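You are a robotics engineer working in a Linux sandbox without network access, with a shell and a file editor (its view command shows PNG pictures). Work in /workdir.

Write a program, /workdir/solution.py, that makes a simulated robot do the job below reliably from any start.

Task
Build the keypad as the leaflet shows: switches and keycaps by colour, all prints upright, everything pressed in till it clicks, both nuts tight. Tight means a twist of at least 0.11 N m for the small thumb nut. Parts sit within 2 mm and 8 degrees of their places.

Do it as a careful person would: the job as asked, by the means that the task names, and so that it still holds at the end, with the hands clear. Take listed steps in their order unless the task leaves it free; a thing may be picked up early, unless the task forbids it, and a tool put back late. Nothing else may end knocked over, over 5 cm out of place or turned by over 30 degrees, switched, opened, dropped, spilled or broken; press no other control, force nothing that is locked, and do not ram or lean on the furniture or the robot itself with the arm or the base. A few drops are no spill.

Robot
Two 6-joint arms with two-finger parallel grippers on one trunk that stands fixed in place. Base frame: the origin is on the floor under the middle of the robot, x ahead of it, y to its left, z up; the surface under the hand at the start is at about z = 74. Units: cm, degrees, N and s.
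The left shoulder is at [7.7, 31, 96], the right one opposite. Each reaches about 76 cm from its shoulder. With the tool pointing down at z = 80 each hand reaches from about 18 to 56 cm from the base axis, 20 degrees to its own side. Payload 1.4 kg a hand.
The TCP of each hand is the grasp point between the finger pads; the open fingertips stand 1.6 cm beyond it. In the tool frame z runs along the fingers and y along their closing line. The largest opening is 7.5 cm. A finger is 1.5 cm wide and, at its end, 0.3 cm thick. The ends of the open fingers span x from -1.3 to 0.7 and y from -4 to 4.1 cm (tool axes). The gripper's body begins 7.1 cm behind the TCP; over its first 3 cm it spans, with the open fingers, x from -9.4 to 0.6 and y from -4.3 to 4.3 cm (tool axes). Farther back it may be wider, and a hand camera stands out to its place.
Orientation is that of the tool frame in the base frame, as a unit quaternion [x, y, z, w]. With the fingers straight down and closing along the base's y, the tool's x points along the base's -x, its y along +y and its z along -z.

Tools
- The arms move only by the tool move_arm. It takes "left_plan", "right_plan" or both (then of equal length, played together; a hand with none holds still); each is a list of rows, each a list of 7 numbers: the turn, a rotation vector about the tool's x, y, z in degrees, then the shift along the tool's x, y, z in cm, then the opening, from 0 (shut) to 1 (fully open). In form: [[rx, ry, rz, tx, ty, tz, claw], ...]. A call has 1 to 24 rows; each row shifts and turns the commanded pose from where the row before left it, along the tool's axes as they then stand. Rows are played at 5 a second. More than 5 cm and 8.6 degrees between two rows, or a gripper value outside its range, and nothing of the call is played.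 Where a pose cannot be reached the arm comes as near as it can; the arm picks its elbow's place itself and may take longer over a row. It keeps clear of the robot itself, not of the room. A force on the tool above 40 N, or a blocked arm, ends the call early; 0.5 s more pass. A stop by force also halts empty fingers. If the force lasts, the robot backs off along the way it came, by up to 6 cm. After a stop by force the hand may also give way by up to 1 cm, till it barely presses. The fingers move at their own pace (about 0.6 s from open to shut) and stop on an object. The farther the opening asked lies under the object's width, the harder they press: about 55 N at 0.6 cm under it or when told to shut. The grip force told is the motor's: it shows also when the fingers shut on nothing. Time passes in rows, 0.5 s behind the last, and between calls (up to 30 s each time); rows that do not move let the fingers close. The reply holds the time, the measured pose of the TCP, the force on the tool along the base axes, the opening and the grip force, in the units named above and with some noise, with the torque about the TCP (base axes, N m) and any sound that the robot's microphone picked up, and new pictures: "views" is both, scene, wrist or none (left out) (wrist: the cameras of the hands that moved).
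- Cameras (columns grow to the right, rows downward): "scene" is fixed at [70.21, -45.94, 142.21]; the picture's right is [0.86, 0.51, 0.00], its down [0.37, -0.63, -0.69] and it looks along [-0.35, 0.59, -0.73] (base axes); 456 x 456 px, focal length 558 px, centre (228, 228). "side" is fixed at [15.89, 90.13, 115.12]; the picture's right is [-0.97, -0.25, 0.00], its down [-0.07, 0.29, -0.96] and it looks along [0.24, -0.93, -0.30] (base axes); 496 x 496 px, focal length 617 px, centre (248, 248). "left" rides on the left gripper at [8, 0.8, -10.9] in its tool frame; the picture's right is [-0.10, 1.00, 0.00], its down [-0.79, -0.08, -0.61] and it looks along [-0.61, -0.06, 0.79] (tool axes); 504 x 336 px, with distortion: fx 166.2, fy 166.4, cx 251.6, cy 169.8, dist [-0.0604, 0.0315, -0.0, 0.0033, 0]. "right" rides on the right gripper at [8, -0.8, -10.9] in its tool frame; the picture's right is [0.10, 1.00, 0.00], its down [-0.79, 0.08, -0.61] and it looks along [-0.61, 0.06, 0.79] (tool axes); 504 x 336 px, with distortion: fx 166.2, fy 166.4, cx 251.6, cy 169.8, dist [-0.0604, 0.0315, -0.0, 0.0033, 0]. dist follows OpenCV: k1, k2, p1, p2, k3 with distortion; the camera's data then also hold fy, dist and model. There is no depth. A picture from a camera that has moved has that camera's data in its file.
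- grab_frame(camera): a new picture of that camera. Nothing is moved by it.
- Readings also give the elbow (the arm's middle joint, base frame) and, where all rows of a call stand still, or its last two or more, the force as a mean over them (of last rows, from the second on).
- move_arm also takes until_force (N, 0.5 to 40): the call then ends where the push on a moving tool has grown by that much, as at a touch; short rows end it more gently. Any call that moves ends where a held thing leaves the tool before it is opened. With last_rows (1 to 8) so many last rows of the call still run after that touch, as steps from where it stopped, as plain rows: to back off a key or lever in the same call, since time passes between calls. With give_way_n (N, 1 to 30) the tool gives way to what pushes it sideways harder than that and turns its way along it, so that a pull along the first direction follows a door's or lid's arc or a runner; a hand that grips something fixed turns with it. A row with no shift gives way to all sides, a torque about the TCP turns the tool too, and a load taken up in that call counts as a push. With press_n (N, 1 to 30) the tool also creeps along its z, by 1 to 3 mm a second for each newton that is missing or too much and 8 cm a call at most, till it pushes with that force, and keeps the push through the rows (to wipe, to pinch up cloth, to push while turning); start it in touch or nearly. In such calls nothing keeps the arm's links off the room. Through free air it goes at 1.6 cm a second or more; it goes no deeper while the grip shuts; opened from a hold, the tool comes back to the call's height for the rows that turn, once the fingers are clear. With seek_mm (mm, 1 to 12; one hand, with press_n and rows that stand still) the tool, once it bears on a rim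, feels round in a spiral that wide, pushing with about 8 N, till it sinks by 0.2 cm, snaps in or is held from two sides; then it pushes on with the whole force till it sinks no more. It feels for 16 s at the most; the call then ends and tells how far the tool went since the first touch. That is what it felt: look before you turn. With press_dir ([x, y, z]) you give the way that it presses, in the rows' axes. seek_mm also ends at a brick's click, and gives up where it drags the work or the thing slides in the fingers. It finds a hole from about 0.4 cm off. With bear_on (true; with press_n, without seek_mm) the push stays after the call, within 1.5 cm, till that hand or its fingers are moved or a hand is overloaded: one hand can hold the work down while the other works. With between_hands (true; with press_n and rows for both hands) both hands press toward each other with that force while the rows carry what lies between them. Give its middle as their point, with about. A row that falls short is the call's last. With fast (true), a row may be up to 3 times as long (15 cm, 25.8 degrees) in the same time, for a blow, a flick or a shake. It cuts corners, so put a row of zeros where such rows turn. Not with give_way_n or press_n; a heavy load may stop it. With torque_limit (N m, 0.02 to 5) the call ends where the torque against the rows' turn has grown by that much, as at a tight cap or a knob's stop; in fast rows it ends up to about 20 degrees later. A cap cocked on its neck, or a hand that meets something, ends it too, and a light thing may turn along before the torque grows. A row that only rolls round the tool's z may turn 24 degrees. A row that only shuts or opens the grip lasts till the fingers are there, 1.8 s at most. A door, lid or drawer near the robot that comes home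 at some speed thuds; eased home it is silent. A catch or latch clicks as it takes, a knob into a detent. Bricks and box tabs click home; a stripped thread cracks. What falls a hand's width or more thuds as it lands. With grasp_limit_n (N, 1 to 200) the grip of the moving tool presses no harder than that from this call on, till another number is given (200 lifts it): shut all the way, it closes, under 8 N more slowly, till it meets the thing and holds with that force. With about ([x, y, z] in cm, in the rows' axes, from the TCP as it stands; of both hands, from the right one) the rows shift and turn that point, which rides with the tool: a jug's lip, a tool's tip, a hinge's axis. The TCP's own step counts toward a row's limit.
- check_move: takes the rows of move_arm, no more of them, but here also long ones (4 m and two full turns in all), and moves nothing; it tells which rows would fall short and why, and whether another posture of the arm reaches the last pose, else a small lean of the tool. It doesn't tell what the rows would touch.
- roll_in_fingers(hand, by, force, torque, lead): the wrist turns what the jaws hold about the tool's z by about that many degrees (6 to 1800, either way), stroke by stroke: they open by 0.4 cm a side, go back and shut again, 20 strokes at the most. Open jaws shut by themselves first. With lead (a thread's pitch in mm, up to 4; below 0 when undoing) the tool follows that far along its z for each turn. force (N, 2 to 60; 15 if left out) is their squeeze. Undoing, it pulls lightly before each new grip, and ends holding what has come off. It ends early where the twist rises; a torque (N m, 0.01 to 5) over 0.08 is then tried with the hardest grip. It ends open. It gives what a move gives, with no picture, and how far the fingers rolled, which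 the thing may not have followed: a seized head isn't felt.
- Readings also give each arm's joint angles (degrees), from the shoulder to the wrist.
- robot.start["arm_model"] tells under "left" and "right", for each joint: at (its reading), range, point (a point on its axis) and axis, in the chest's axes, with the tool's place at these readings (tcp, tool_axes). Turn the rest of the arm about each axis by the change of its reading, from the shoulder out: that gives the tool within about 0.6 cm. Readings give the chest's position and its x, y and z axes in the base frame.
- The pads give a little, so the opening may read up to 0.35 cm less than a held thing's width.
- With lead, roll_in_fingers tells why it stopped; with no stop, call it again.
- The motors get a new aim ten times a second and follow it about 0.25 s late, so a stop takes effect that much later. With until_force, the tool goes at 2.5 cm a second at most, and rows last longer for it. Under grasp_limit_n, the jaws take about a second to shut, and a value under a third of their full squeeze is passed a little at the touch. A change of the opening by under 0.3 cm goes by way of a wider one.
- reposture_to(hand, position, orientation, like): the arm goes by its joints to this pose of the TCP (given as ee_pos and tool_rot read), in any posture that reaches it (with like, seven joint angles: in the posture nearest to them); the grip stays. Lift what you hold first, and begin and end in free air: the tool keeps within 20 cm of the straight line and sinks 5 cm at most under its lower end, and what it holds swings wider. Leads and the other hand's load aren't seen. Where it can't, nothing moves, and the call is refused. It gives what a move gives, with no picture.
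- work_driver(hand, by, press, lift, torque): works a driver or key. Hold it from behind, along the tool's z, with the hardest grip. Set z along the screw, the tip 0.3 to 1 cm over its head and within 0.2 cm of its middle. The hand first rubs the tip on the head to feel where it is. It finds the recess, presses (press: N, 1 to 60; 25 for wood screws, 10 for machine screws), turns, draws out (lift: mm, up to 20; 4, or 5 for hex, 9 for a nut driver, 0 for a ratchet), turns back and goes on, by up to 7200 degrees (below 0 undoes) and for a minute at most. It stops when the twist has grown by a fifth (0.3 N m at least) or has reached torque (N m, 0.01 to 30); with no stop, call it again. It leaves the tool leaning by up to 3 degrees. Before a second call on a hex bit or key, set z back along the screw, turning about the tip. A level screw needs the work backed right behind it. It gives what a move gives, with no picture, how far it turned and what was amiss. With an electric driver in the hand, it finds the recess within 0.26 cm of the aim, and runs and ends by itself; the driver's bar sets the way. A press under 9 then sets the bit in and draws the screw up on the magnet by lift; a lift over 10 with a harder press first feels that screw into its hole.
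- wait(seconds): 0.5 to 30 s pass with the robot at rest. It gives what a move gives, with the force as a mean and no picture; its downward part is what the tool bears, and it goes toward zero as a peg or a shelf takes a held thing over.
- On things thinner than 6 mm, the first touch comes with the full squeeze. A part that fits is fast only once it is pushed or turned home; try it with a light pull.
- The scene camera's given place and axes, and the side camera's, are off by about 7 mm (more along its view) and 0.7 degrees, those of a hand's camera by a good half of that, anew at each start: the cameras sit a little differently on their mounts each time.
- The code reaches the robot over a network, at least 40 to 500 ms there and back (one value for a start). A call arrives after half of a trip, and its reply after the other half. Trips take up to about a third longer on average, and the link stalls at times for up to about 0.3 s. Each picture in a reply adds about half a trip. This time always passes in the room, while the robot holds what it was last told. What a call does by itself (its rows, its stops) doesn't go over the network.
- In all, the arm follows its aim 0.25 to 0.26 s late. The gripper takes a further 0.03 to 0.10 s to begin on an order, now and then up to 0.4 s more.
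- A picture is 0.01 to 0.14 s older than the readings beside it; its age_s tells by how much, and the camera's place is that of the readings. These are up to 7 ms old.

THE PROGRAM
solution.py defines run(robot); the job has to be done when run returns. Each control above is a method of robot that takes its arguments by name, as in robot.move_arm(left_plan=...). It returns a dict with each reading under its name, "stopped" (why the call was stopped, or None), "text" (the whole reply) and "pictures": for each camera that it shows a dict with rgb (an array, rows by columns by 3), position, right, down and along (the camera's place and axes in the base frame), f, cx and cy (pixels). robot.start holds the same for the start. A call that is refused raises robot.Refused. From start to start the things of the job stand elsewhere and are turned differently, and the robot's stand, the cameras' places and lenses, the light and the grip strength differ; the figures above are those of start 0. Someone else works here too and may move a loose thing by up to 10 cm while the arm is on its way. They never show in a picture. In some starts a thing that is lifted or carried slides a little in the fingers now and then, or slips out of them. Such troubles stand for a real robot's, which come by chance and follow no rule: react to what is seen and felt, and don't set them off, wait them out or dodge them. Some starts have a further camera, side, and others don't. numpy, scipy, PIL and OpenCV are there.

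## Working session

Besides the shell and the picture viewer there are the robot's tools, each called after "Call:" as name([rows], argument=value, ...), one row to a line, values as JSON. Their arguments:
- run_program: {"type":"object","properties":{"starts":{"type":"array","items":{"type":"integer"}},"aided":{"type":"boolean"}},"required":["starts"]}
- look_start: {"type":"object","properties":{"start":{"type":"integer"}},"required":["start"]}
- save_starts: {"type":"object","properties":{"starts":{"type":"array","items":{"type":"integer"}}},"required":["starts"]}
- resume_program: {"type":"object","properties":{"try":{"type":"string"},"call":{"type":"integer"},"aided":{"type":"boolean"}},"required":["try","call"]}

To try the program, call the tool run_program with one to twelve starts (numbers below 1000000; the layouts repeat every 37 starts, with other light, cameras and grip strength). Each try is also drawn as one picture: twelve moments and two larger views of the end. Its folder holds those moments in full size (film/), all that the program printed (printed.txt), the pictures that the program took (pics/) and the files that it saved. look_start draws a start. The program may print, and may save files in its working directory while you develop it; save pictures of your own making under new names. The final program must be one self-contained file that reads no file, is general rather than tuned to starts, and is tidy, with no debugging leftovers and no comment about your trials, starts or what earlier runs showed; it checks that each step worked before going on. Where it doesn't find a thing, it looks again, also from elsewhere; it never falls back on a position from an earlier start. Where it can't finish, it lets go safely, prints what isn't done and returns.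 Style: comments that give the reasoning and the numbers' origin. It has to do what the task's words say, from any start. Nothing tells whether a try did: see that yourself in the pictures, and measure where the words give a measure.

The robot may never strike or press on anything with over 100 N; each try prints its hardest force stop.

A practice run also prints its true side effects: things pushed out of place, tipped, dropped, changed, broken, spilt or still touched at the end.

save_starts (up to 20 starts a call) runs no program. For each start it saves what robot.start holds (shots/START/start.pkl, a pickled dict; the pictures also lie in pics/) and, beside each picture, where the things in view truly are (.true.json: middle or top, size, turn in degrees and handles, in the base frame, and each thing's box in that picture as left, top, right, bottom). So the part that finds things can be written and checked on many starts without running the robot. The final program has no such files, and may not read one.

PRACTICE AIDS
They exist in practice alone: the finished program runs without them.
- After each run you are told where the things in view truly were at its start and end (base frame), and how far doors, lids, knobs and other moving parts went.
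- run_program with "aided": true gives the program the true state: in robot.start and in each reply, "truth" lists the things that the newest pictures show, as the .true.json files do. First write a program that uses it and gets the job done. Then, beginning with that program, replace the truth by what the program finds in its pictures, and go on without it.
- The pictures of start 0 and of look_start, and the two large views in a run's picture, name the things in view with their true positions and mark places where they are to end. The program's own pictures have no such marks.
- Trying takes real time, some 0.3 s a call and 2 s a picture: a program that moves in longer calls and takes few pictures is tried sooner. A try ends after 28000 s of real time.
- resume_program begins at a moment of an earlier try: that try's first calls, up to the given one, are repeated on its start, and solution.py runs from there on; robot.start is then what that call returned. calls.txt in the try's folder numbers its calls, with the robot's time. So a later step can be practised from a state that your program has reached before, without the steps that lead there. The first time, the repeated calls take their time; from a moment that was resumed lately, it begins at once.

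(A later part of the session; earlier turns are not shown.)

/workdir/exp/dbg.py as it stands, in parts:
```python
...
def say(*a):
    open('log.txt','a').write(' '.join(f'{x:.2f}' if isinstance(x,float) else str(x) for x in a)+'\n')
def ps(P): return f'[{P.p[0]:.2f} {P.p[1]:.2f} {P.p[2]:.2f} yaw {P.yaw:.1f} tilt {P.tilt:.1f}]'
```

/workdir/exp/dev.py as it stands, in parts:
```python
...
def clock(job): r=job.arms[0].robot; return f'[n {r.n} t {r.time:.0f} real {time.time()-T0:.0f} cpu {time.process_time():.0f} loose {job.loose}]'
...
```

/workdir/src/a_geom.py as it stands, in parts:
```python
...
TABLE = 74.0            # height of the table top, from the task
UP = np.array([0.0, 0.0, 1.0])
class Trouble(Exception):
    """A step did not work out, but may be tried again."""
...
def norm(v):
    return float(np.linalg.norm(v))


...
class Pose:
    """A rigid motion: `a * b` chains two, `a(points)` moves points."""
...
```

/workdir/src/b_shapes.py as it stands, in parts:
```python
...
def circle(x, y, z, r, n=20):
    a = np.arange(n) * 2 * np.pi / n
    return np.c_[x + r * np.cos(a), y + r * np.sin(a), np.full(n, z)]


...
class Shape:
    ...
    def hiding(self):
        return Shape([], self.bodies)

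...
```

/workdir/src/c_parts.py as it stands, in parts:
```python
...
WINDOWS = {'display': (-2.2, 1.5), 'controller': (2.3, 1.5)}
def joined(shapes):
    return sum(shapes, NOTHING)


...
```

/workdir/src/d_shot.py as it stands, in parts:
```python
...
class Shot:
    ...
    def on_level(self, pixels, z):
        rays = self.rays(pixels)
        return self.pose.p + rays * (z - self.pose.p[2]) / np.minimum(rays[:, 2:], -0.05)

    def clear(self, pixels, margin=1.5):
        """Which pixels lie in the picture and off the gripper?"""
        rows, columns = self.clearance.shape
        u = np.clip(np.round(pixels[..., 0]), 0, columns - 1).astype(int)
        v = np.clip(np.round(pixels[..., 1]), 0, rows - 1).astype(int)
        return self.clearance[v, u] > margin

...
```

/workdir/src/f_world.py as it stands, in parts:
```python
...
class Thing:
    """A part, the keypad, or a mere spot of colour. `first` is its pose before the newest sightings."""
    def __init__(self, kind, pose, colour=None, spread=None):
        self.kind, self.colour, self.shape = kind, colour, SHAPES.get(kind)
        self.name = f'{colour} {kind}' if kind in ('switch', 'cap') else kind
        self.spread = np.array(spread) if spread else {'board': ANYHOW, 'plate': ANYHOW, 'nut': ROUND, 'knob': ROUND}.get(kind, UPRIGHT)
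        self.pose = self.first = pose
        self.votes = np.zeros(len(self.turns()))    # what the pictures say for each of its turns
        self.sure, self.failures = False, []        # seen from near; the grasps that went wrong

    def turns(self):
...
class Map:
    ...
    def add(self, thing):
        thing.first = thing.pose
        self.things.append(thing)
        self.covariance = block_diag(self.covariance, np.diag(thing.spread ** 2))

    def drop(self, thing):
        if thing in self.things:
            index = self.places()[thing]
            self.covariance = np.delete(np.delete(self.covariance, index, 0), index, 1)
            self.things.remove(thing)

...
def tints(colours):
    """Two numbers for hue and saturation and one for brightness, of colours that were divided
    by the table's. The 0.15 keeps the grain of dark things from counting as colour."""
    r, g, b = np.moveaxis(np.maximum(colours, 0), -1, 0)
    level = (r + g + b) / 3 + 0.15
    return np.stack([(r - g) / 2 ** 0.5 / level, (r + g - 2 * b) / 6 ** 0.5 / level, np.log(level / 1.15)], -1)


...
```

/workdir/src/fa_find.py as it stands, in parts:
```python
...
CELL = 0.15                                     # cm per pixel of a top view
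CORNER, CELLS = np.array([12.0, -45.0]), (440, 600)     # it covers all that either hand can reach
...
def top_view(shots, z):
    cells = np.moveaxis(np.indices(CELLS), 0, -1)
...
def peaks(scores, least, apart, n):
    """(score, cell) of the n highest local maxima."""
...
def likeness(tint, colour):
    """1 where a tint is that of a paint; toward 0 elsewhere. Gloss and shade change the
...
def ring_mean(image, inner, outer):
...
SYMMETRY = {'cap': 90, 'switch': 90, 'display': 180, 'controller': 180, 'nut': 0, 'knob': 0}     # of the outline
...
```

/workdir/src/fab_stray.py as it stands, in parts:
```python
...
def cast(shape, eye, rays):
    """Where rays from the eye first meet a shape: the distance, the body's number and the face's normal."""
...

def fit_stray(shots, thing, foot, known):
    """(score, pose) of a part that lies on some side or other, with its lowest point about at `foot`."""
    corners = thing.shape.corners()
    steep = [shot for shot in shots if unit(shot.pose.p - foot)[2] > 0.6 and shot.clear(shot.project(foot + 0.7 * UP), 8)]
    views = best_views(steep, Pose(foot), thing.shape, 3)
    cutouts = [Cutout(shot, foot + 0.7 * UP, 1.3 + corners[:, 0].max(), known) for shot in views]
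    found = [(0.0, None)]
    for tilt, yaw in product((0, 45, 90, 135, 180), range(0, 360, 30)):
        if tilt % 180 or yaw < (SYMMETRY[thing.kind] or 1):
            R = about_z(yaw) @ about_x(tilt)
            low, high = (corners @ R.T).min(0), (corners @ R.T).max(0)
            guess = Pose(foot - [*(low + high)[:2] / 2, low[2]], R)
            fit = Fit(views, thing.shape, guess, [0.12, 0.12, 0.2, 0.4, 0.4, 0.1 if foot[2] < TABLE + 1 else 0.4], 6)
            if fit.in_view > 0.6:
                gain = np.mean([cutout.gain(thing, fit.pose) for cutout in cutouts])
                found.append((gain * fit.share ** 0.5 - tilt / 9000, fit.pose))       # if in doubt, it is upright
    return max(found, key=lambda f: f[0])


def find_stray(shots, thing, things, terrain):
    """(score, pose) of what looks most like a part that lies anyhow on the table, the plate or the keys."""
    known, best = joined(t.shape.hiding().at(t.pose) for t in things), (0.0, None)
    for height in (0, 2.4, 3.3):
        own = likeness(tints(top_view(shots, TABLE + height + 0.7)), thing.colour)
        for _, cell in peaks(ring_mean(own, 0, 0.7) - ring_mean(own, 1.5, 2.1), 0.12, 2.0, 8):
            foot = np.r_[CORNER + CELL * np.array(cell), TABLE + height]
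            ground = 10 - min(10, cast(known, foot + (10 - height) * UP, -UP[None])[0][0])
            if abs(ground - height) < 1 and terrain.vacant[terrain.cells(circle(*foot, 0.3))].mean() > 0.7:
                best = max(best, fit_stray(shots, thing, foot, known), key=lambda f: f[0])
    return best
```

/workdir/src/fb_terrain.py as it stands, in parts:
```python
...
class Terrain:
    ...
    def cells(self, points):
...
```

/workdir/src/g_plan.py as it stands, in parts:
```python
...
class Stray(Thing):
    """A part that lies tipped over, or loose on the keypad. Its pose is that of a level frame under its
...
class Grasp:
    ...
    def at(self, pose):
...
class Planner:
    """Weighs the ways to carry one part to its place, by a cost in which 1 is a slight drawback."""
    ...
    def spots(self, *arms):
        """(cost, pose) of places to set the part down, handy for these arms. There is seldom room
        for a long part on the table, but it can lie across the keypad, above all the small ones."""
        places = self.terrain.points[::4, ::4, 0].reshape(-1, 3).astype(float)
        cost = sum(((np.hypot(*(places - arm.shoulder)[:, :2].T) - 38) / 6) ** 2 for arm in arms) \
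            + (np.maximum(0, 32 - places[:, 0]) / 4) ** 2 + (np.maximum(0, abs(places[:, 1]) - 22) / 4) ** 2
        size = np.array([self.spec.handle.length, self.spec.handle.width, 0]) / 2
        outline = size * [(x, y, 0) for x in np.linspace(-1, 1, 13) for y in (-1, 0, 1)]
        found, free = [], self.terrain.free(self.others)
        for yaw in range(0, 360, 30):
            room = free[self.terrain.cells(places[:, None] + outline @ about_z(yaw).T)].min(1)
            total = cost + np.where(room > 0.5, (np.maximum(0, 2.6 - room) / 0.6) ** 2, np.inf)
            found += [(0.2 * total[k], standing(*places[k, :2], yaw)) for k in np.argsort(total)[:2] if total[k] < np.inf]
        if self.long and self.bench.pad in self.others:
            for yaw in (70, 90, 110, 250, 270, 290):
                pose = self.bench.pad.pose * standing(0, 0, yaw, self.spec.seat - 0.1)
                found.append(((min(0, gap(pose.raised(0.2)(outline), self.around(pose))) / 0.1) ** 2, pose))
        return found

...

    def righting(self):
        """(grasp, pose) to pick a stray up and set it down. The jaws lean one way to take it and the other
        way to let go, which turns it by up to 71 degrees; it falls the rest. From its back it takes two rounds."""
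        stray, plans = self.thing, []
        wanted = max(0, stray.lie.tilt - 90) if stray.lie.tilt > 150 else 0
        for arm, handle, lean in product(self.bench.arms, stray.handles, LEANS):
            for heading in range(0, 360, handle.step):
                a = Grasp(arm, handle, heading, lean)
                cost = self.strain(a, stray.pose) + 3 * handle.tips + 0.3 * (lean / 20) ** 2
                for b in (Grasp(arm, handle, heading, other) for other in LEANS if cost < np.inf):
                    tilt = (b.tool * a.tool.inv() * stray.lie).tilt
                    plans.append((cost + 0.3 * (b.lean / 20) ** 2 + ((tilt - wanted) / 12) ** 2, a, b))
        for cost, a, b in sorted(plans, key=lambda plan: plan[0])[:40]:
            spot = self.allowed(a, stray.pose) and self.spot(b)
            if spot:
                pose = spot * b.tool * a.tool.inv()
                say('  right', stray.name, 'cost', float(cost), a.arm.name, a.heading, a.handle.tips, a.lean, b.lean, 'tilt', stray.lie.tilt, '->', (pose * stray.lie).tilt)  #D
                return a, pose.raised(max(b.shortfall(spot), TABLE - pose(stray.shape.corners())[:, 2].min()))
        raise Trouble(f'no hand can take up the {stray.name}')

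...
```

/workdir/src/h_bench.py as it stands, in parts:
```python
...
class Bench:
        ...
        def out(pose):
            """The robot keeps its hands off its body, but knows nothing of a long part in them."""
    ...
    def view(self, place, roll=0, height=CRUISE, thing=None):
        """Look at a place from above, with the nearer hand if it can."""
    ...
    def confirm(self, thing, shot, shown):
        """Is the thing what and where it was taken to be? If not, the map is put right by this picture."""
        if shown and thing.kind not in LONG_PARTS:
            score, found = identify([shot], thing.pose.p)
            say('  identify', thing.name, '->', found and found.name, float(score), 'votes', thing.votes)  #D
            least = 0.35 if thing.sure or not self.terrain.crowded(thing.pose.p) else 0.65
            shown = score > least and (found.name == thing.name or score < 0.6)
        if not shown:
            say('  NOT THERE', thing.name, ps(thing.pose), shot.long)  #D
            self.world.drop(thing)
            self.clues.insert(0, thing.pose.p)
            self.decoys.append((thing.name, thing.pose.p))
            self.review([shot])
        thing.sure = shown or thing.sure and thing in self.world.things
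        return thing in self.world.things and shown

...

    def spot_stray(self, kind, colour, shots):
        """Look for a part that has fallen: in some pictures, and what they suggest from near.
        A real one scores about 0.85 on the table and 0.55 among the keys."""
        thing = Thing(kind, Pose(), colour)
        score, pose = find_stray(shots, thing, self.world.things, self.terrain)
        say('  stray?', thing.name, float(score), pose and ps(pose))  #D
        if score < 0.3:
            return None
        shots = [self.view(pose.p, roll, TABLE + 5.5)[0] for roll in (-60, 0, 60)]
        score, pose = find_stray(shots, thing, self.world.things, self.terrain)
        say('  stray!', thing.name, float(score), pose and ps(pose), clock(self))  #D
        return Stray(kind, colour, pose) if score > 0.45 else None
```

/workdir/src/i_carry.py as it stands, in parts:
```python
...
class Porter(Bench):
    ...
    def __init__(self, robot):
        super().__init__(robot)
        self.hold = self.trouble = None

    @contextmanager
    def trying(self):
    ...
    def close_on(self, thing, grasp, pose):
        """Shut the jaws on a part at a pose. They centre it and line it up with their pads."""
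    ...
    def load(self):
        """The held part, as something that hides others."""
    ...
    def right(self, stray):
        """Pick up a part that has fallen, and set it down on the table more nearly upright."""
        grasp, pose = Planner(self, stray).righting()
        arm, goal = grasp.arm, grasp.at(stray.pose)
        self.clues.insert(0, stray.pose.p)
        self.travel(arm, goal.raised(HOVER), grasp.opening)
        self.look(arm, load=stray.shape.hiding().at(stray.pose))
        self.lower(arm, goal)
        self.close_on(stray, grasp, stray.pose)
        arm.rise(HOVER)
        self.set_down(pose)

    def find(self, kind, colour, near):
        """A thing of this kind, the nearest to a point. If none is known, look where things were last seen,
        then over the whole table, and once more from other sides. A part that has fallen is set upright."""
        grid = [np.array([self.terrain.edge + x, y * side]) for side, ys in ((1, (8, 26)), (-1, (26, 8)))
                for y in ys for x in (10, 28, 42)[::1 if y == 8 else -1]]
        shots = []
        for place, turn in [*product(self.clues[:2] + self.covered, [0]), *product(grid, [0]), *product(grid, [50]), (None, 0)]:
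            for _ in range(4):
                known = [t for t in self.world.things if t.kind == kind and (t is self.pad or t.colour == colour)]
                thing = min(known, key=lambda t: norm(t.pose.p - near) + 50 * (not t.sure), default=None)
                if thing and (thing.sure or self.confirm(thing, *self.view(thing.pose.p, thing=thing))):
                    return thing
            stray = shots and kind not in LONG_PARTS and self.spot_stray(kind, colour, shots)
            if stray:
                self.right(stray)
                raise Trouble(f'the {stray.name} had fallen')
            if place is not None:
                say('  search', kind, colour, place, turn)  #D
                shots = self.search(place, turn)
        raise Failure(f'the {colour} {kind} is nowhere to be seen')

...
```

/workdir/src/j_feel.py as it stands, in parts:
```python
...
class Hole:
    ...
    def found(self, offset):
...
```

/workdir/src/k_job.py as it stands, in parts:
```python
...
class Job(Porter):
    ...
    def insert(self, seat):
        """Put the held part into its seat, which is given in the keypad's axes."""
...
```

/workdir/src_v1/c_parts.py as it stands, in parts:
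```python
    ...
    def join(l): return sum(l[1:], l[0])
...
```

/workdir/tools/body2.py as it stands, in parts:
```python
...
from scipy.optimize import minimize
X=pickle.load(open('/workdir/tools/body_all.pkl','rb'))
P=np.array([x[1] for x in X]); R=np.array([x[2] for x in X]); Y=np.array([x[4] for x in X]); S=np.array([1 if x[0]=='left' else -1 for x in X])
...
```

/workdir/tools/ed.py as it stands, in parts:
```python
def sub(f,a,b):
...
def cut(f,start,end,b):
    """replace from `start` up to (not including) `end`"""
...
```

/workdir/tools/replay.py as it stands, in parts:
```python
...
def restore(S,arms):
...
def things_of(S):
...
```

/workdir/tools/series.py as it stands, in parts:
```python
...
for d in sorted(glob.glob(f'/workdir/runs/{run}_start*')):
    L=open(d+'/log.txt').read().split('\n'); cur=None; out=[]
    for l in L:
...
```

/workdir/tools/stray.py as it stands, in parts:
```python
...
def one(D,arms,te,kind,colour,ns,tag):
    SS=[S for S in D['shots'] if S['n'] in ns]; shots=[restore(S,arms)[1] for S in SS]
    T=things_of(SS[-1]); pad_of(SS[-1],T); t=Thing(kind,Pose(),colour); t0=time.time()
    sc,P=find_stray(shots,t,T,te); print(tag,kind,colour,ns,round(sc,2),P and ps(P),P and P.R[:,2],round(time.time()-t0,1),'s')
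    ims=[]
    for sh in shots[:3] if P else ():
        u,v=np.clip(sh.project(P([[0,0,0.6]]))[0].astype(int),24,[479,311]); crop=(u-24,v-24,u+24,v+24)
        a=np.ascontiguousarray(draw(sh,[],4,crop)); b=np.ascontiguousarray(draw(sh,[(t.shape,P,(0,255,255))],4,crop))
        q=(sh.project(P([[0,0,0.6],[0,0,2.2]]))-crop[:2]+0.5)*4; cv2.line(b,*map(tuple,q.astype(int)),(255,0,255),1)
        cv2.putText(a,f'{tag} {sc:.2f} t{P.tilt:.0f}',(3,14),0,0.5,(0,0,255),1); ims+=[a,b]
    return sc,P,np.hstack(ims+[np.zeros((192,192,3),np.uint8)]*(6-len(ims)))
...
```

View /tmp/show.png

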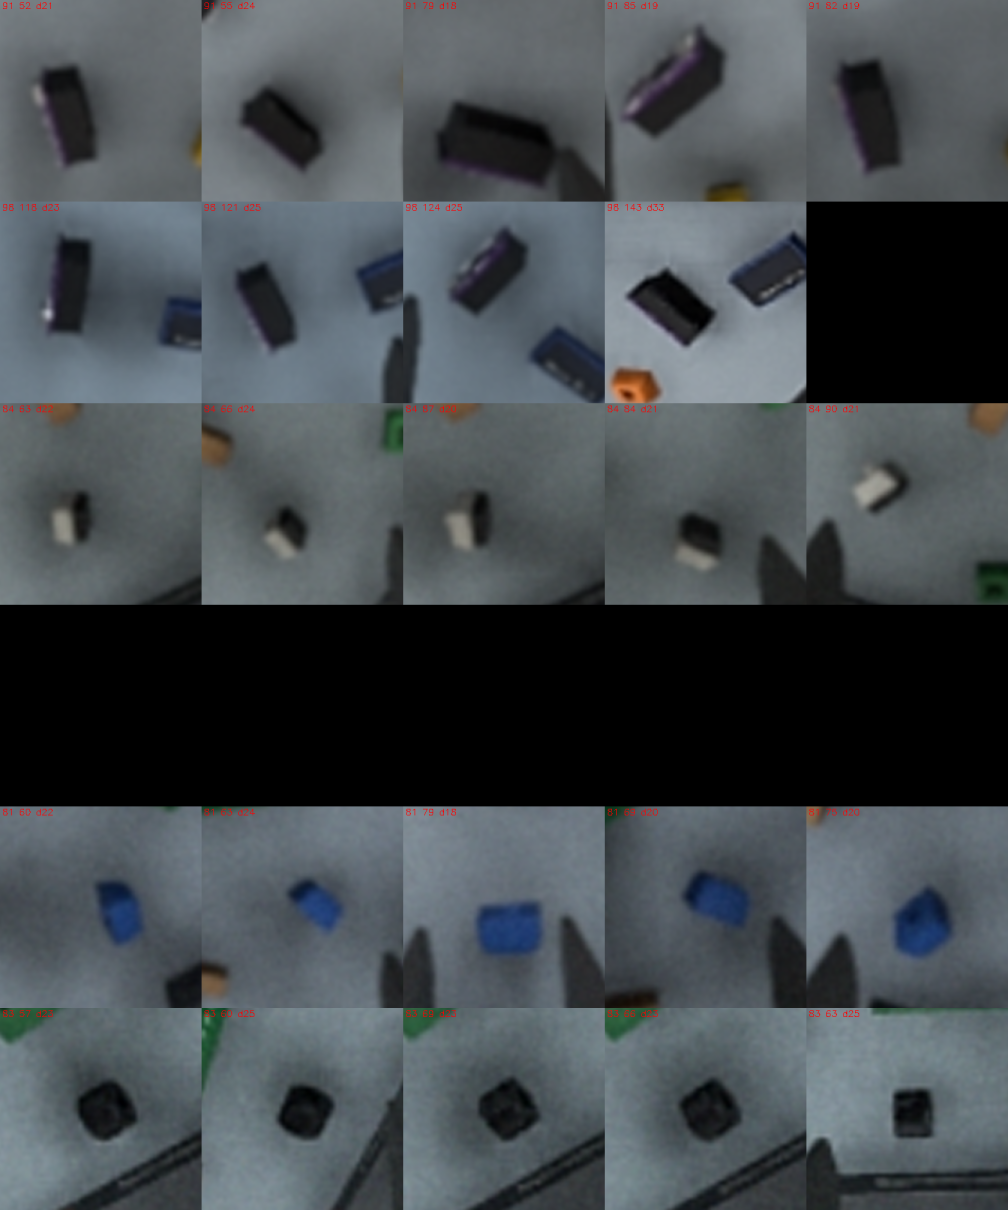

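```bash
cd /workdir; cat > /tmp/e8.py <<'EOF'
import sys; sys.path.insert(0,'/workdir/tools')
from ed import *
F='src/fab_stray.py'
cut(F,"def find_stray(",None,'''def find_stray(shots, thing, known, terrain):
    """(score, pose) of what looks most like a part that lies anyhow on the table, the plate or the keys.
    Switches and modules are black below."""
    paints, best = [thing.colour] + ['black'] * (thing.kind in ('switch', *WINDOWS)), (0.0, None)
    for height in (0, 2.4, 3.3):
        tint = tints(top_view(shots, TABLE + height + 0.7))
        own = sum(likeness(tint, paint) for paint in paints)
        for _, cell in peaks(ring_mean(own, 0, 0.7) - ring_mean(own, 1.5, 2.1), 0.12, 2.0, 12):
            foot = np.r_[CORNER + CELL * np.array(cell), TABLE + height]
            ground = 10 - min(10, cast(known, foot + (10 - height) * UP, -UP[None])[0][0])
            if abs(ground - height) < 1 and terrain.vacant[terrain.cells(circle(*foot, 0.3))].mean() > 0.7:
                best = max(best, fit_stray(shots, thing, foot, known), key=lambda f: f[0])
    return best
''')
F='src/h_bench.py'
cut(F,"    def spot_stray(self",None,'''    def scenery(self, but=None):
        return joined(t.shape.hiding().at(t.pose) for t in self.world.things if t is not but)

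    def examine(self, thing, foot):
        """See from near how a part lies at a place. Returns it as a stray, if it is there at all:
        a real one scores about 0.85 on the table and 0.55 among the keys."""
        shots = [self.view(foot, roll, TABLE + 5.5)[0] for roll in (-60, 0, 60)]
        score, pose = fit_stray(shots, thing, foot, self.scenery(but=thing))
        say('  stray!', thing.name, float(score), pose and ps(pose), clock(self))  #D
        return Stray(thing.kind, thing.colour, pose) if score > 0.45 else None

    def spot_stray(self, kind, colour, shots):
        """Look in some pictures for a part that has fallen, and examine what they suggest."""
        thing = Thing(kind, Pose(), colour)
        score, pose = find_stray(shots, thing, self.scenery(), self.terrain)
        say('  stray?', thing.name, float(score), pose and ps(pose))  #D
        return self.examine(thing, Stray(kind, colour, pose).pose.p) if score > 0.35 else None
''')
sub(F,"""            shown = score > least and (found.name == thing.name or score < 0.6)
""","""            shown = score > least and (found.name == thing.name or score < 0.6)
            thing.doubtful = score < 0.75
""")
sub('src/f_world.py',"""        self.sure, self.failures = False, []        # seen from near; the grasps that went wrong
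""","""        self.sure, self.doubtful = False, False     # seen from near; but its top is not as it should be
        self.failures = []                          # the grasps that went wrong
""")
F='src/g_plan.py'
sub(F,"def righting(self):","def righting(self, failures):")
sub(F,"+ 3 * handle.tips + 0.3 * (lean / 20) ** 2","+ 3 * handle.tips + 0.3 * (lean / 20) ** 2 + 5 * failures.count((arm, lean))")
F='src/i_carry.py'
sub(F,"""        self.hold = self.trouble = None
""","""        self.hold = self.trouble = None
        self.fumbles = []       # (arm, lean) of the grasps that failed to take up a stray
""")
sub(F,"""Planner(self, stray).righting()
        arm, goal = grasp.arm, grasp.at(stray.pose)
""","""Planner(self, stray).righting(self.fumbles)
        arm, goal = grasp.arm, grasp.at(stray.pose)
        self.fumbles.append((arm, grasp.lean))
""")
sub(F,"""        self.close_on(stray, grasp, stray.pose)
""","""        self.close_on(stray, grasp, stray.pose)
        self.fumbles.clear()
""")
sub(F,"""                if thing and (thing.sure or self.confirm(thing, *self.view(thing.pose.p, thing=thing))):
                    return thing
""","""                if thing and (thing.sure or self.verify(thing)):
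                    return thing
""")
sub(F,"""            if stray:
                self.right(stray)
                raise Trouble(f'the {stray.name} had fallen')
""","""            if stray:
                self.right(stray)
                raise Trouble(f'the {stray.name} had fallen')
""")
sub(F,'''    def find(self, kind, colour, near):''','''    def verify(self, thing):
        """Look at a thing that is in doubt. A switch or a knob on its side can pass for one that stands."""
        if not self.confirm(thing, *self.view(thing.pose.p, thing=thing)):
            return False
        stray = thing.doubtful and self.examine(thing, thing.pose.p)
        if stray and stray.lie.tilt > 60:
            self.world.drop(thing)
            self.right(stray)
            raise Trouble(f'the {stray.name} had fallen')
        return True

    def find(self, kind, colour, near):''')
sub('tools/stray.py',"find_stray(shots,t,T,te)","find_stray(shots,t,joined(x.shape.hiding().at(x.pose) for x in T if (x.kind,x.colour)!=(kind,colour) or len(ns)>5),te)")
EOF
python /tmp/e8.py; cd tools; cat > stray3.py <<'EOF'
from stray import *
import re
half=int(sys.argv[1])
# upright parts in near triples, and tipped ones that passed as upright
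src=open('/workdir/src/fab_stray.py').read().replace("return max(found, key=lambda f: f[0])","return found"); exec(src.replace('def fit_stray','def fit_all').split('def find_stray')[0])
def verdict(shots,t,T):
    F=[f for f in fit_all(shots,t,t.pose.p,joined(x.shape.hiding().at(x.pose) for x in T if x is not t)) if f[1]]
    up=max([f[0] for f in F if f[1].tilt<30]+[0]); b=max([f for f in F if f[1].tilt>60]+[(0,Pose())],key=lambda f:f[0]); return up,b[0],b[1].tilt
for d in sorted(glob.glob('/workdir/runs/034_start*'))[half::2]:
    run=d.split('/')[-1]; D,arms=load(run); N=[S['n'] for S in D['shots']]; done=set(); out=[]
    for n in map(int,re.findall(r'stray!.*\[n (\d+)',open(d+'/log.txt').read())):
        k=N.index(n); SS=D['shots'][k-2:k+1]; shots=[restore(S,arms)[1] for S in SS]; T=things_of(SS[-1]); c=shots[1].on_level([[252,200]],TABLE)[0]
        for t in T:
            if t.kind in SYMMETRY and norm(t.pose.p-c)<9 and (t.kind,t.colour) not in done and len(done)<5:
                done.add((t.kind,t.colour)); up,b,ti=verdict(shots,t,T); out.append(f'{t.name} {up:.2f}/{b:.2f}@{ti:.0f}'+('!!' if b>up else ''))
    print(run[9:],'; '.join(out))
for run,kind,ns,p in [[('034_start83','knob',(63,66,69),(40,9.8)),('034_start88','switch',(59,62,65),(32.7,4))],[('034_start90','knob',(90,93,96),(31.5,1.6)),('034_start99','knob',(58,61,64),(44.5,21.2))]][half]:
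    D,arms=load(run); SS=[S for S in D['shots'] if S['n']<=ns[-1]][-3:]; T=things_of(SS[-1]); t=min(T,key=lambda t:norm(t.pose.p[:2]-p))
    print('TIPPED',run,t.name,np.round(verdict([restore(S,arms)[1] for S in SS],t,T),2))
EOF
export OMP_NUM_THREADS=1; time (python stray3.py 0 & python stray3.py 1; wait); python stray.py "[('034_start91','controller','purple',[55,58]),('034_start91','controller','purple',[79,82,85]),('034_start98','controller','purple',[121,124]),('034_start84','switch','white',[66,69]),('034_start84','switch','white',[84,87,90])]"
```

```text
82 red cap 0.90/0.77@177; yellow cap 0.96/0.83@178; nut 0.73/0.79@141!!
84 blue cap 0.88/0.76@170
89 
91 yellow switch 0.81/0.69@154; nut 0.81/0.75@146
97 
99 green switch 0.74/0.70@149; knob 0.56/0.71@98!!; white switch 0.11/0.13@135!!
TIPPED 034_start90 knob [ 0.52  0.7  95.14]
TIPPED 034_start99 knob [ 0.63  0.8  86.82]
81 yellow cap 0.95/0.88@177; knob 0.77/0.75@175; green cap 0.51/0.46@173
83 orange switch 0.91/0.72@160; knob 0.64/0.74@93!!
88 nut 0.80/0.86@154!!; blue switch 0.81/0.77@82; orange switch 0.85/0.80@169; red switch 0.80/0.74@166; knob 0.79/0.72@125
90 controller 0.76/0.64@164; blue cap 0.83/0.69@175; display 0.50/0.41@176
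92 nut 0.00/0.00@0; blue cap 0.94/0.81@166; controller 0.71/0.62@174
98 white switch 0.80/0.40@78; display 0.79/0.65@170; knob 0.81/0.75@151; orange switch 0.88/0.85@75
TIPPED 034_start83 knob [ 0.61  0.8  90.96]
TIPPED 034_start88 green switch [  0.58   0.63 149.35]
91 controller purple [55, 58] 0.74 [50.77 23.62 74.84 yaw -0.2 tilt 89.0] [-0.   -1.    0.02] 1.2 s
91 controller purple [79, 82, 85] 0.72 [50.75 23.61 74.88 yaw -1.1 tilt 90.2] [-0.02 -1.   -0.  ] 1.4 s
98 controller purple [121, 124] 0.75 [44.20 -8.03 74.85 yaw 26.1 tilt 88.8] [ 0.44 -0.9   0.02] 0.6 s
84 switch white [66, 69] 0.0 None None 0.2 s
84 switch white [84, 87, 90] 0.01 [47.08 -0.27 77.27 yaw 15.3 tilt 57.8] [ 0.05 -0.84  0.53] 0.4 s
real	0m6.311s
user	0m9.500s
sys	0m0.123s
```

```bash
cd /workdir; ls; wc -l src/*.py; cat build.sh; cat exp/dev.py; cat exp/dbg.py
```

```text
__pycache__
build.sh
exp
old
pics
runs
shots
solution.py
src
src_v1
start0
tools
v
   106 src/a_geom.py
    88 src/b_shapes.py
    93 src/c_parts.py
   151 src/d_shot.py
   266 src/e_arm.py
   206 src/f_world.py
   225 src/fa_find.py
    79 src/fab_stray.py
    76 src/fb_terrain.py
   222 src/g_plan.py
   220 src/h_bench.py
   278 src/i_carry.py
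    69 src/j_feel.py
   427 src/k_job.py
  2506 total
#!/bin/bash
# dev build: ./build.sh [extra files]; final build: ./build.sh final
cd /workdir
if [ "$1" = final ]; then cat $(ls src/*.py | LC_ALL=C sort) | grep -v '#D$' > solution.py
else cat $(ls src/*.py | LC_ALL=C sort) exp/dbg.py exp/dev.py "$@" > solution.py; fi
python -m py_compile solution.py
LIMIT=5400
class TimeUp(BaseException): pass
def note(arm,tag):
    if heard(arm): say('     ..',tag,heard(arm))
class Counted:
    def __init__(s,r): s.r=r; s.n=0; s.start=r.start; s.Refused=r.Refused; s.truth=r.start.get('truth'); s.time=0
    def __getattr__(s,k):
        f=getattr(s.r,k)
        def g(**kw):
            if time.time()-T0>LIMIT: raise TimeUp()
            rep=f(**kw); s.n+=1; s.time=rep.get('time_s',s.time)
            if rep.get('truth'): s.truth=rep['truth']
            x=[l for l in rep['text'].split('\n') if not l.startswith(('left_','right_','time','chest','truth','stops so'))and l and l not in('taken','every row is in reach') and 'joints allow' not in l]
            if x: open('texts.txt','a').write(f"{s.n} {s.time} {k} {x}"[:600]+'\n')
            if rep.get('stopped') or k!='check_move' and 'out of reach' in rep['text']: say('  !!',s.n,x)
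            return rep
        return g
SHOTS=[]; TAPS=[]; T0=time.time(); START=int(os.getcwd().split('start')[-1]) if 'start' in os.getcwd() else 0
def clock(job): r=job.arms[0].robot; return f'[n {r.n} t {r.time:.0f} real {time.time()-T0:.0f} cpu {time.process_time():.0f} loose {job.loose}]'
def heard(arm): return ' '.join(l for l in arm.reply['text'].split('\n') if 'heard' in l)
def P2(P): return (P.p.copy(),P.R.copy())
def keep(job,shot,fits):
    a=shot.arm; h=getattr(job,'hold',None)
    SHOTS.append(dict(n=a.robot.n,arm=a.name,png=cv2.imencode('.png',shot.rgb.astype(np.uint8))[1],pose=P2(shot.pose),mount=P2(a.mount),read=P2(shot.read),joints=shot.joints,slip=shot.slip,errors=a.errors.copy(),table=a.table_colour,
        opening=shot.opening,focal=shot.focal,centre=shot.centre,lens=shot.lens,things=[(t.kind,t.colour,*P2(t.pose),t.votes.copy(),[round(f.share,2) for s,u,f in fits if u is t and s is shot]) for t in job.world.things],
        hold=h and (h.thing.kind,h.thing.colour,*P2(h.pose)),placed=list(PLACED),truth=a.robot.truth))
    if len(SHOTS)%10==0: dump(job)
PLACED=[]
def dump(job):
    pickle.dump(dict(shots=SHOTS,taps=TAPS,bound=job.terrain.bound,model={k:job.arms[0].robot.start[k] for k in('arm_model','chest position','chest axes')}),open('dev.pkl','wb'))
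def after(job,arm,thing,seat): PLACED.append((thing.kind,thing.colour,*P2(seat)))
def true_rel(job):
    T=job.arms[0].robot.truth or []; B=[t for t in T if t['name']=='keypad base']
    if B:
        B=standing(*B[0]['centre'][:2],B[0]['yaw']); say('  TRUTH',[(t['name'],B.inv()(t['centre'])[:2].round(1).tolist(),round(t['foot_top_z'][0]-74,2),round(wrap(t['yaw']-B.yaw)),t['tilt']) for t in T[1:] if np.all(abs(B.inv()(t['centre'])[:2])<[9,3])],'base',B.p[:2],round(B.yaw))
def wrap_up(job):
    try:
        say('END',clock(job)); job.view(job.pad.pose.p,0,CRUISE,job.pad); true_rel(job)
    except BaseException: pass
    dump(job)
_install=Job.install
def install(job,kind,colour,seat):
    try: _install(job,kind,colour,seat)
    except Failure as e:
        say('GAVE UP',kind,colour,e); print('GAVE UP',kind,colour)
        if kind in LONG_PARTS: raise
        job.free_hand()
Job.install=install
import pickle,time,os
np.set_printoptions(precision=2, suppress=True, linewidth=170)
def kind_of(name):
    for k,w in(('base','base'),('board','board'),('plate','plate'),('nut','nut'),('knob','knob'),('display','display'),('controller','controller'),('switch','key switch'),('cap','keycap')):
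        if w in name: return k
def draw(shot,items,sc=2,crop=None):
    im=cv2.resize(shot.rgb[:,:,::-1].astype(np.uint8),None,fx=sc,fy=sc,interpolation=cv2.INTER_CUBIC)
    for sh,pose,*col in items:
        s=sh.seen_from(pose.inv()(shot.pose.p)); u=shot.project(pose(s[:,:3]))
        for a in u[shot.clear(u)]: cv2.circle(im,tuple(np.round((a+0.5)*sc-0.5).astype(int)),0 if sc<4 else 1,col[0] if col else(255,0,255),-1)
    return im if crop is None else im[crop[1]*sc:crop[3]*sc,crop[0]*sc:crop[2]*sc]
def truth_things(T):
    return [Thing(kind_of(t['name']),standing(*t['centre'][:2],t['yaw'],t['foot_top_z'][0]),t['name'].split()[0] if 'key' in t['name'].split()[1][:3] else None) for t in T if kind_of(t['name'])]
def say(*a):
    open('log.txt','a').write(' '.join(f'{x:.2f}' if isinstance(x,float) else str(x) for x in a)+'\n')
def ps(P): return f'[{P.p[0]:.2f} {P.p[1]:.2f} {P.p[2]:.2f} yaw {P.yaw:.1f} tilt {P.tilt:.1f}]'
```

```bash
cd /workdir; cat src/i_carry.py
```

```text
# ---------------------------------------------------------------- taking and carrying parts

PATIENCE = 4000         # seconds; twice what the job takes


class Hold:
    """A part in a hand. `pose` is the part's, print upright, in tool axes."""

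    def __init__(self, grasp, thing, pose):
        self.grasp, self.arm, self.thing, self.pose = grasp, grasp.arm, thing, pose
        self.spec = SPECS[thing.kind]

    @property
    def firm(self):
        return -0.45 < self.arm.opening - self.grasp.width < 0.2    # the pads give by up to 0.35 cm

    @property
    def corners(self):
        return self.pose(self.thing.shape.corners())

    def fit(self, shot, slides=(0,)):
        """The part's pose in a picture. The pads fix all but its place between them and its turn about
        their closing line. Its size tells too little of its distance, so its height in the jaws is left
        to be felt. slides: shifts along the pads to start from (cm). As shadows and prints make edges
        too, the fit that best parts the colours within from those without is taken."""
        shot, shape = copy.copy(shot), self.thing.shape
        shot.pose = self.arm.mount
        if self.thing.kind in (*LONG_PARTS, *WINDOWS):
            return self.fit_oblong(shot)
        fits = [Fit([shot], shape, self.pose.moved([x, 0, 0]), [0.02, 0.015, 0.03, 0.15, 0.05, 0.03], 3) for x in slides]
        best = max(fits, key=lambda fit: 0.5 * fit.share + parting(shot, shape, fit.pose)
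                   - 0.25 * abs(fit.pose.p[0] - self.pose.p[0]))
        d = best.pose.minus(self.pose); say('  in hand', len(slides), float(best.share), parting(shot, shape, best.pose), np.degrees(d[:3]), d[3:])  #D
        return best

    def fit_oblong(self, shot):
        """An oblong part can swing in the jaws. A wide fit is believed only if it explains clearly more."""
        if self.thing.kind in WINDOWS:
            near, wide = [0.02, 0.015, 0.03, 0.3, 0.05, 0.03], [0.04, 0.12, 0.05, 0.4, 0.06, 0.03]
        else:
            near = [0.02, 0.04, 0.03, 0.3, 0.05, 0.12]
            wide = [0.15, 0.15, 0.1, 0.4, 0.3, 0.4] if self.grasp.rough else [0.04, 0.12, 0.05, 0.4, 0.06, 0.3]
        best, pads = Fit([shot], self.thing.shape, self.pose, near, 4.5), Pose([0, 0, TIP - 0.3])
        first = best  #D
        for swing in (0, -10, 10, -20, 20, -30, 30):
            if not swing or best.share < 0.55:
                fit = Fit([shot], self.thing.shape, pads * Pose(R=about_y(swing)) * pads.inv() * self.pose, wide, 9)
                if fit.count > 1.2 * best.count + 5:
                    best = fit
        d = best.pose.minus(self.pose); say('  in hand', 'WIDE' if best is not first else '', float(first.share), float(best.share), best.count, np.degrees(d[:3]), d[3:])  #D
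        return best


class Porter(Bench):
    """Picks parts up, carries them and sets them down."""

    def __init__(self, robot):
        super().__init__(robot)
        self.hold = self.trouble = None
        self.fumbles = []       # (arm, lean) of the grasps that failed to take up a stray

    @contextmanager
    def trying(self):
        """Whatever goes wrong within is cleared up, so that it can be tried again."""
        if max(arm.reply['time_s'] for arm in self.arms) > PATIENCE:
            raise Failure('too much has gone wrong')
        try:
            yield
        except Trouble as trouble:
            say('  TROUBLE', trouble, clock(self))  #D
            self.trouble = trouble
            self.free_hand()
            self.find('base', None, self.pad.pose.p)

    def free_hand(self):
        """Get the hand into free air, and put back on the table what it still holds."""
        arm, hold = self.busy, self.hold
        if arm and arm.tool.p[2] < CRUISE - 3:
            if not hold and not arm.claw and arm.opening > 0.3:
                arm.grip(arm.opening + RELEASE)
            arm.shift([0, 0, HOVER], pace=1)
        for _ in range(3):
            if self.hold and arm.opening > 0.3:
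                with suppress(Trouble):
                    self.set_down(Planner(self, hold.thing).spot(hold.grasp) or hold.thing.upright)
        if self.hold:
            self.hold = None
            self.lose(hold.thing, arm.tool.p, hold.thing.pose.p)

    def lose(self, thing, *places):
        """List a part as missing, with the places where to look first."""
        self.wanted.append((thing.kind, thing.colour))
        self.clues[:0] = places

    def put_back(self, thing, pose):
        """List a part among those that lie about again. How a stray has come to rest has to be seen."""
        if isinstance(thing, Stray):
            return self.lose(thing, pose.p)
        thing.pose, thing.votes, thing.failures = pose, np.roll(thing.votes, -np.argmax(thing.votes)), []
        self.wanted.append((thing.kind, thing.colour))
        self.world.add(thing)

    def lower(self, arm, goal):
        """Bring the fingers down to a pose. Friction holds the joints back, so the miss is taken out step by
        step. It would take a centimetre of command to turn them round, so from too low they come anew."""
        offset = np.zeros(6)
        for k in range(5):
            start = arm.chain.forward(arm.reach(goal))[0].nudged(offset)
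            arm.follow(between(arm.aim, start.raised(1.5), 2) + [start.raised(0.6)])
            for gain in (0.8, 0.7, 0.7, 0.7, 0.7):
                miss = goal.minus(arm.tool)
                if gain < 0.8 and miss[5] > -0.08 - 0.02 * k:
                    break
                arm.shift(miss * [1, 1, 1, 1, 1, gain], pace=1)
            miss = goal.minus(arm.tool)
            say('  lowered', k, np.degrees(miss[:3]), miss[3:])  #D
            if miss[5] < -0.5:
                raise Trouble('a finger stands on something')
            if miss[5] < 0.1 + 0.03 * k and norm(miss[3:5]) < 0.22 + 0.04 * k:
                return
            offset += (arm.aim.minus(start) + 0.5 * miss) * [1, 1, 1, 1, 1, 0] + np.eye(6)[5] * max(0, miss[5])
        raise Trouble('the fingers do not come to their place')

    def pick(self, thing, grasp):
        arm, planned = grasp.arm, thing.upright
        thing.failures.append(grasp.key)
        self.travel(arm, grasp.at(planned).raised(HOVER), grasp.opening)
        shot, shown = self.look(arm, thing)
        if not (grasp.blind(planned) or self.confirm(thing, shot, shown)):
            raise Trouble(f'the {thing.name} is not where it was')
        if norm(thing.upright.minus(planned)[:3]) > 0.5:
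            thing.failures.pop()
            raise Trouble(f'the print of the {thing.name} points another way')
        goal = grasp.at(thing.upright)
        on_table = goal(hand_points(grasp.opening))[:, 2].min() < TABLE + 0.1
        self.lower(arm, goal.raised(0.3 * on_table))
        if on_table:        # the lower finger of tipped jaws leaves the table as they close, so they close in two steps
            arm.press(goal.p[2], 3)
            arm.grip(grasp.width + 0.5)
            arm.press(goal.p[2], 3)
        self.close_on(thing, grasp, thing.upright)
        arm.move(goal.raised(HOVER), pace=1.5)
        if grasp.blind(planned):
            self.travel(arm, goal.moved([9, 0, 5]), load=self.hold.corners)
        self.check_hold(self.look(arm, load=self.load)[0])
        if thing.kind in LONG_PARTS:
            self.covered.append(thing.pose.p)   # it may have lain on other parts
        thing.failures.pop()

    def close_on(self, thing, grasp, pose):
        """Shut the jaws on a part at a pose. They centre it and line it up with their pads."""
        seen, usual = grasp.arm.tool.inv() * pose, grasp.tool.inv()
        hold = Hold(grasp, thing, Pose([seen.p[0], usual.p[1], seen.p[2]], usual.R))
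        hold.arm.grip(0, grasp_limit_n=200)
        say('  grip', hold.arm.opening, 'off', seen.p - usual.p, 'F', hold.arm.force)  #D
        if not hold.firm:
            hold.arm.grip(grasp.opening)
            thing.sure = False
            raise Trouble(f'the jaws did not close on the {thing.name} as they should')
        self.hold = hold
        self.world.drop(thing)
        self.wanted.remove((thing.kind, thing.colour))

    @property
    def load(self):
        """The held part, as something that hides others."""
        return self.hold.thing.shape.hiding().at(self.hold.arm.tool * self.hold.pose) if self.hold else NOTHING

    def check_hold(self, shot):
        """Measure the held part in a picture that has the bare table behind it."""
        hold = self.hold
        fit = hold.fit(shot, 0.25 * np.arange(-3, 4)) if hold.firm else None
        shown = fit and fit.share > 0.42
        if shown:
            hold.pose = fit.pose
        if not shown or np.degrees(norm(hold.pose.minus(hold.grasp.tool.inv())[:3])) > 12:
            raise Trouble(f'the {hold.thing.name} has slipped')

    def carry(self, pose):
        """Take the held part to a pose."""
        self.travel(self.hold.arm, pose * self.hold.pose.inv(), load=self.hold.corners)
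        if not self.hold.firm:
            raise Trouble(f'the {self.hold.thing.name} has slipped')

    def let_go(self):
        """Most of the push is taken off first, lest the hand spring away. A little stays, as a catch holds little pull."""
        arm = self.hold.arm
        arm.push(-1.5 * UP)
        note(arm, 'eased')  #D
        arm.grip(self.hold.grasp.width + RELEASE)
        note(arm, 'opened')  #D
        self.hold = None
        arm.rise(HOVER)
        note(arm, 'risen')  #D

    def set_down(self, pose):
        hold, arm = self.hold, self.hold.arm
        goal = pose * hold.pose.inv()
        if not arm.solve(goal.raised(HOVER))[0]:
            goal = hold.grasp.at(pose)      # the table will turn a part that hangs askew back
        self.travel(arm, goal.raised(HOVER), load=hold.corners)
        arm.move(goal.raised(0.5), pace=1.5)
        arm.press(goal.p[2], 2.5)
        left = arm.tool * hold.pose
        say('  set down', ps(left), clock(self))  #D
        self.let_go()
        self.put_back(hold.thing, standing(*left.p[:2], left.yaw, (left if hold.thing.kind in LONG_PARTS else pose).p[2]))

    def right(self, stray):
        """Pick up a part that has fallen, and set it down on the table more nearly upright."""
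        grasp, pose = Planner(self, stray).righting(self.fumbles)
        arm, goal = grasp.arm, grasp.at(stray.pose)
        self.fumbles.append((arm, grasp.lean))
        self.clues.insert(0, stray.pose.p)
        self.travel(arm, goal.raised(HOVER), grasp.opening)
        self.look(arm, load=stray.shape.hiding().at(stray.pose))
        self.lower(arm, goal)
        self.close_on(stray, grasp, stray.pose)
        self.fumbles.clear()
        arm.rise(HOVER)
        self.set_down(pose)

    def verify(self, thing):
        """Look at a thing that is in doubt. A switch or a knob on its side can pass for one that stands."""
        if not self.confirm(thing, *self.view(thing.pose.p, thing=thing)):
            return False
        stray = thing.doubtful and self.examine(thing, thing.pose.p)
        if stray and stray.lie.tilt > 60:
            self.world.drop(thing)
            self.right(stray)
            raise Trouble(f'the {stray.name} had fallen')
        return True

    def find(self, kind, colour, near):
        """A thing of this kind, the nearest to a point. If none is known, look where things were last seen,
        then over the whole table, and once more from other sides. A part that has fallen is set upright."""
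        grid = [np.array([self.terrain.edge + x, y * side]) for side, ys in ((1, (8, 26)), (-1, (26, 8)))
                for y in ys for x in (10, 28, 42)[::1 if y == 8 else -1]]
        shots = []
        for place, turn in [*product(self.clues[:2] + self.covered, [0]), *product(grid, [0]), *product(grid, [50]), (None, 0)]:
            for _ in range(4):
                known = [t for t in self.world.things if t.kind == kind and (t is self.pad or t.colour == colour)]
                thing = min(known, key=lambda t: norm(t.pose.p - near) + 50 * (not t.sure), default=None)
                if thing and (thing.sure or self.verify(thing)):
                    return thing
            stray = shots and kind not in LONG_PARTS and self.spot_stray(kind, colour, shots)
            if stray:
                self.right(stray)
                raise Trouble(f'the {stray.name} had fallen')
            if place is not None:
                say('  search', kind, colour, place, turn)  #D
                shots = self.search(place, turn)
        raise Failure(f'the {colour} {kind} is nowhere to be seen')

    def take_back(self, thing, pose):
        """A part that was let go at a pose on the keypad is not fast there: bring it back to the table."""
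        self.lose(thing, pose.p)
        part = thing.kind, thing.colour
        missing = self.missing().count(part)
        shots = self.search(pose.p)
        if self.missing().count(part) == missing:
            self.right(self.spot_stray(*part, shots) or Stray(*part, pose))

    def look_at_pad(self, arm):
        shot, shown = self.look(arm, self.pad, self.load)
        say('  pad', ps(self.pad.pose), shot.long.get('base'), 'slip', np.degrees(shot.slip[:3]), shot.slip[3:], clock(self))  #D
        if not shown:
            self.pad.sure = False
            raise Trouble('the keypad is not where it was')
        return shot

    def hover(self, grasp, seat):
        """Bring open jaws over a seat on the keypad, and look. Returns where that seat is."""
        self.travel(grasp.arm, grasp.at(self.pad.pose * seat).raised(HOVER), grasp.opening)
        self.look_at_pad(grasp.arm)
        return self.pad.pose * seat
```

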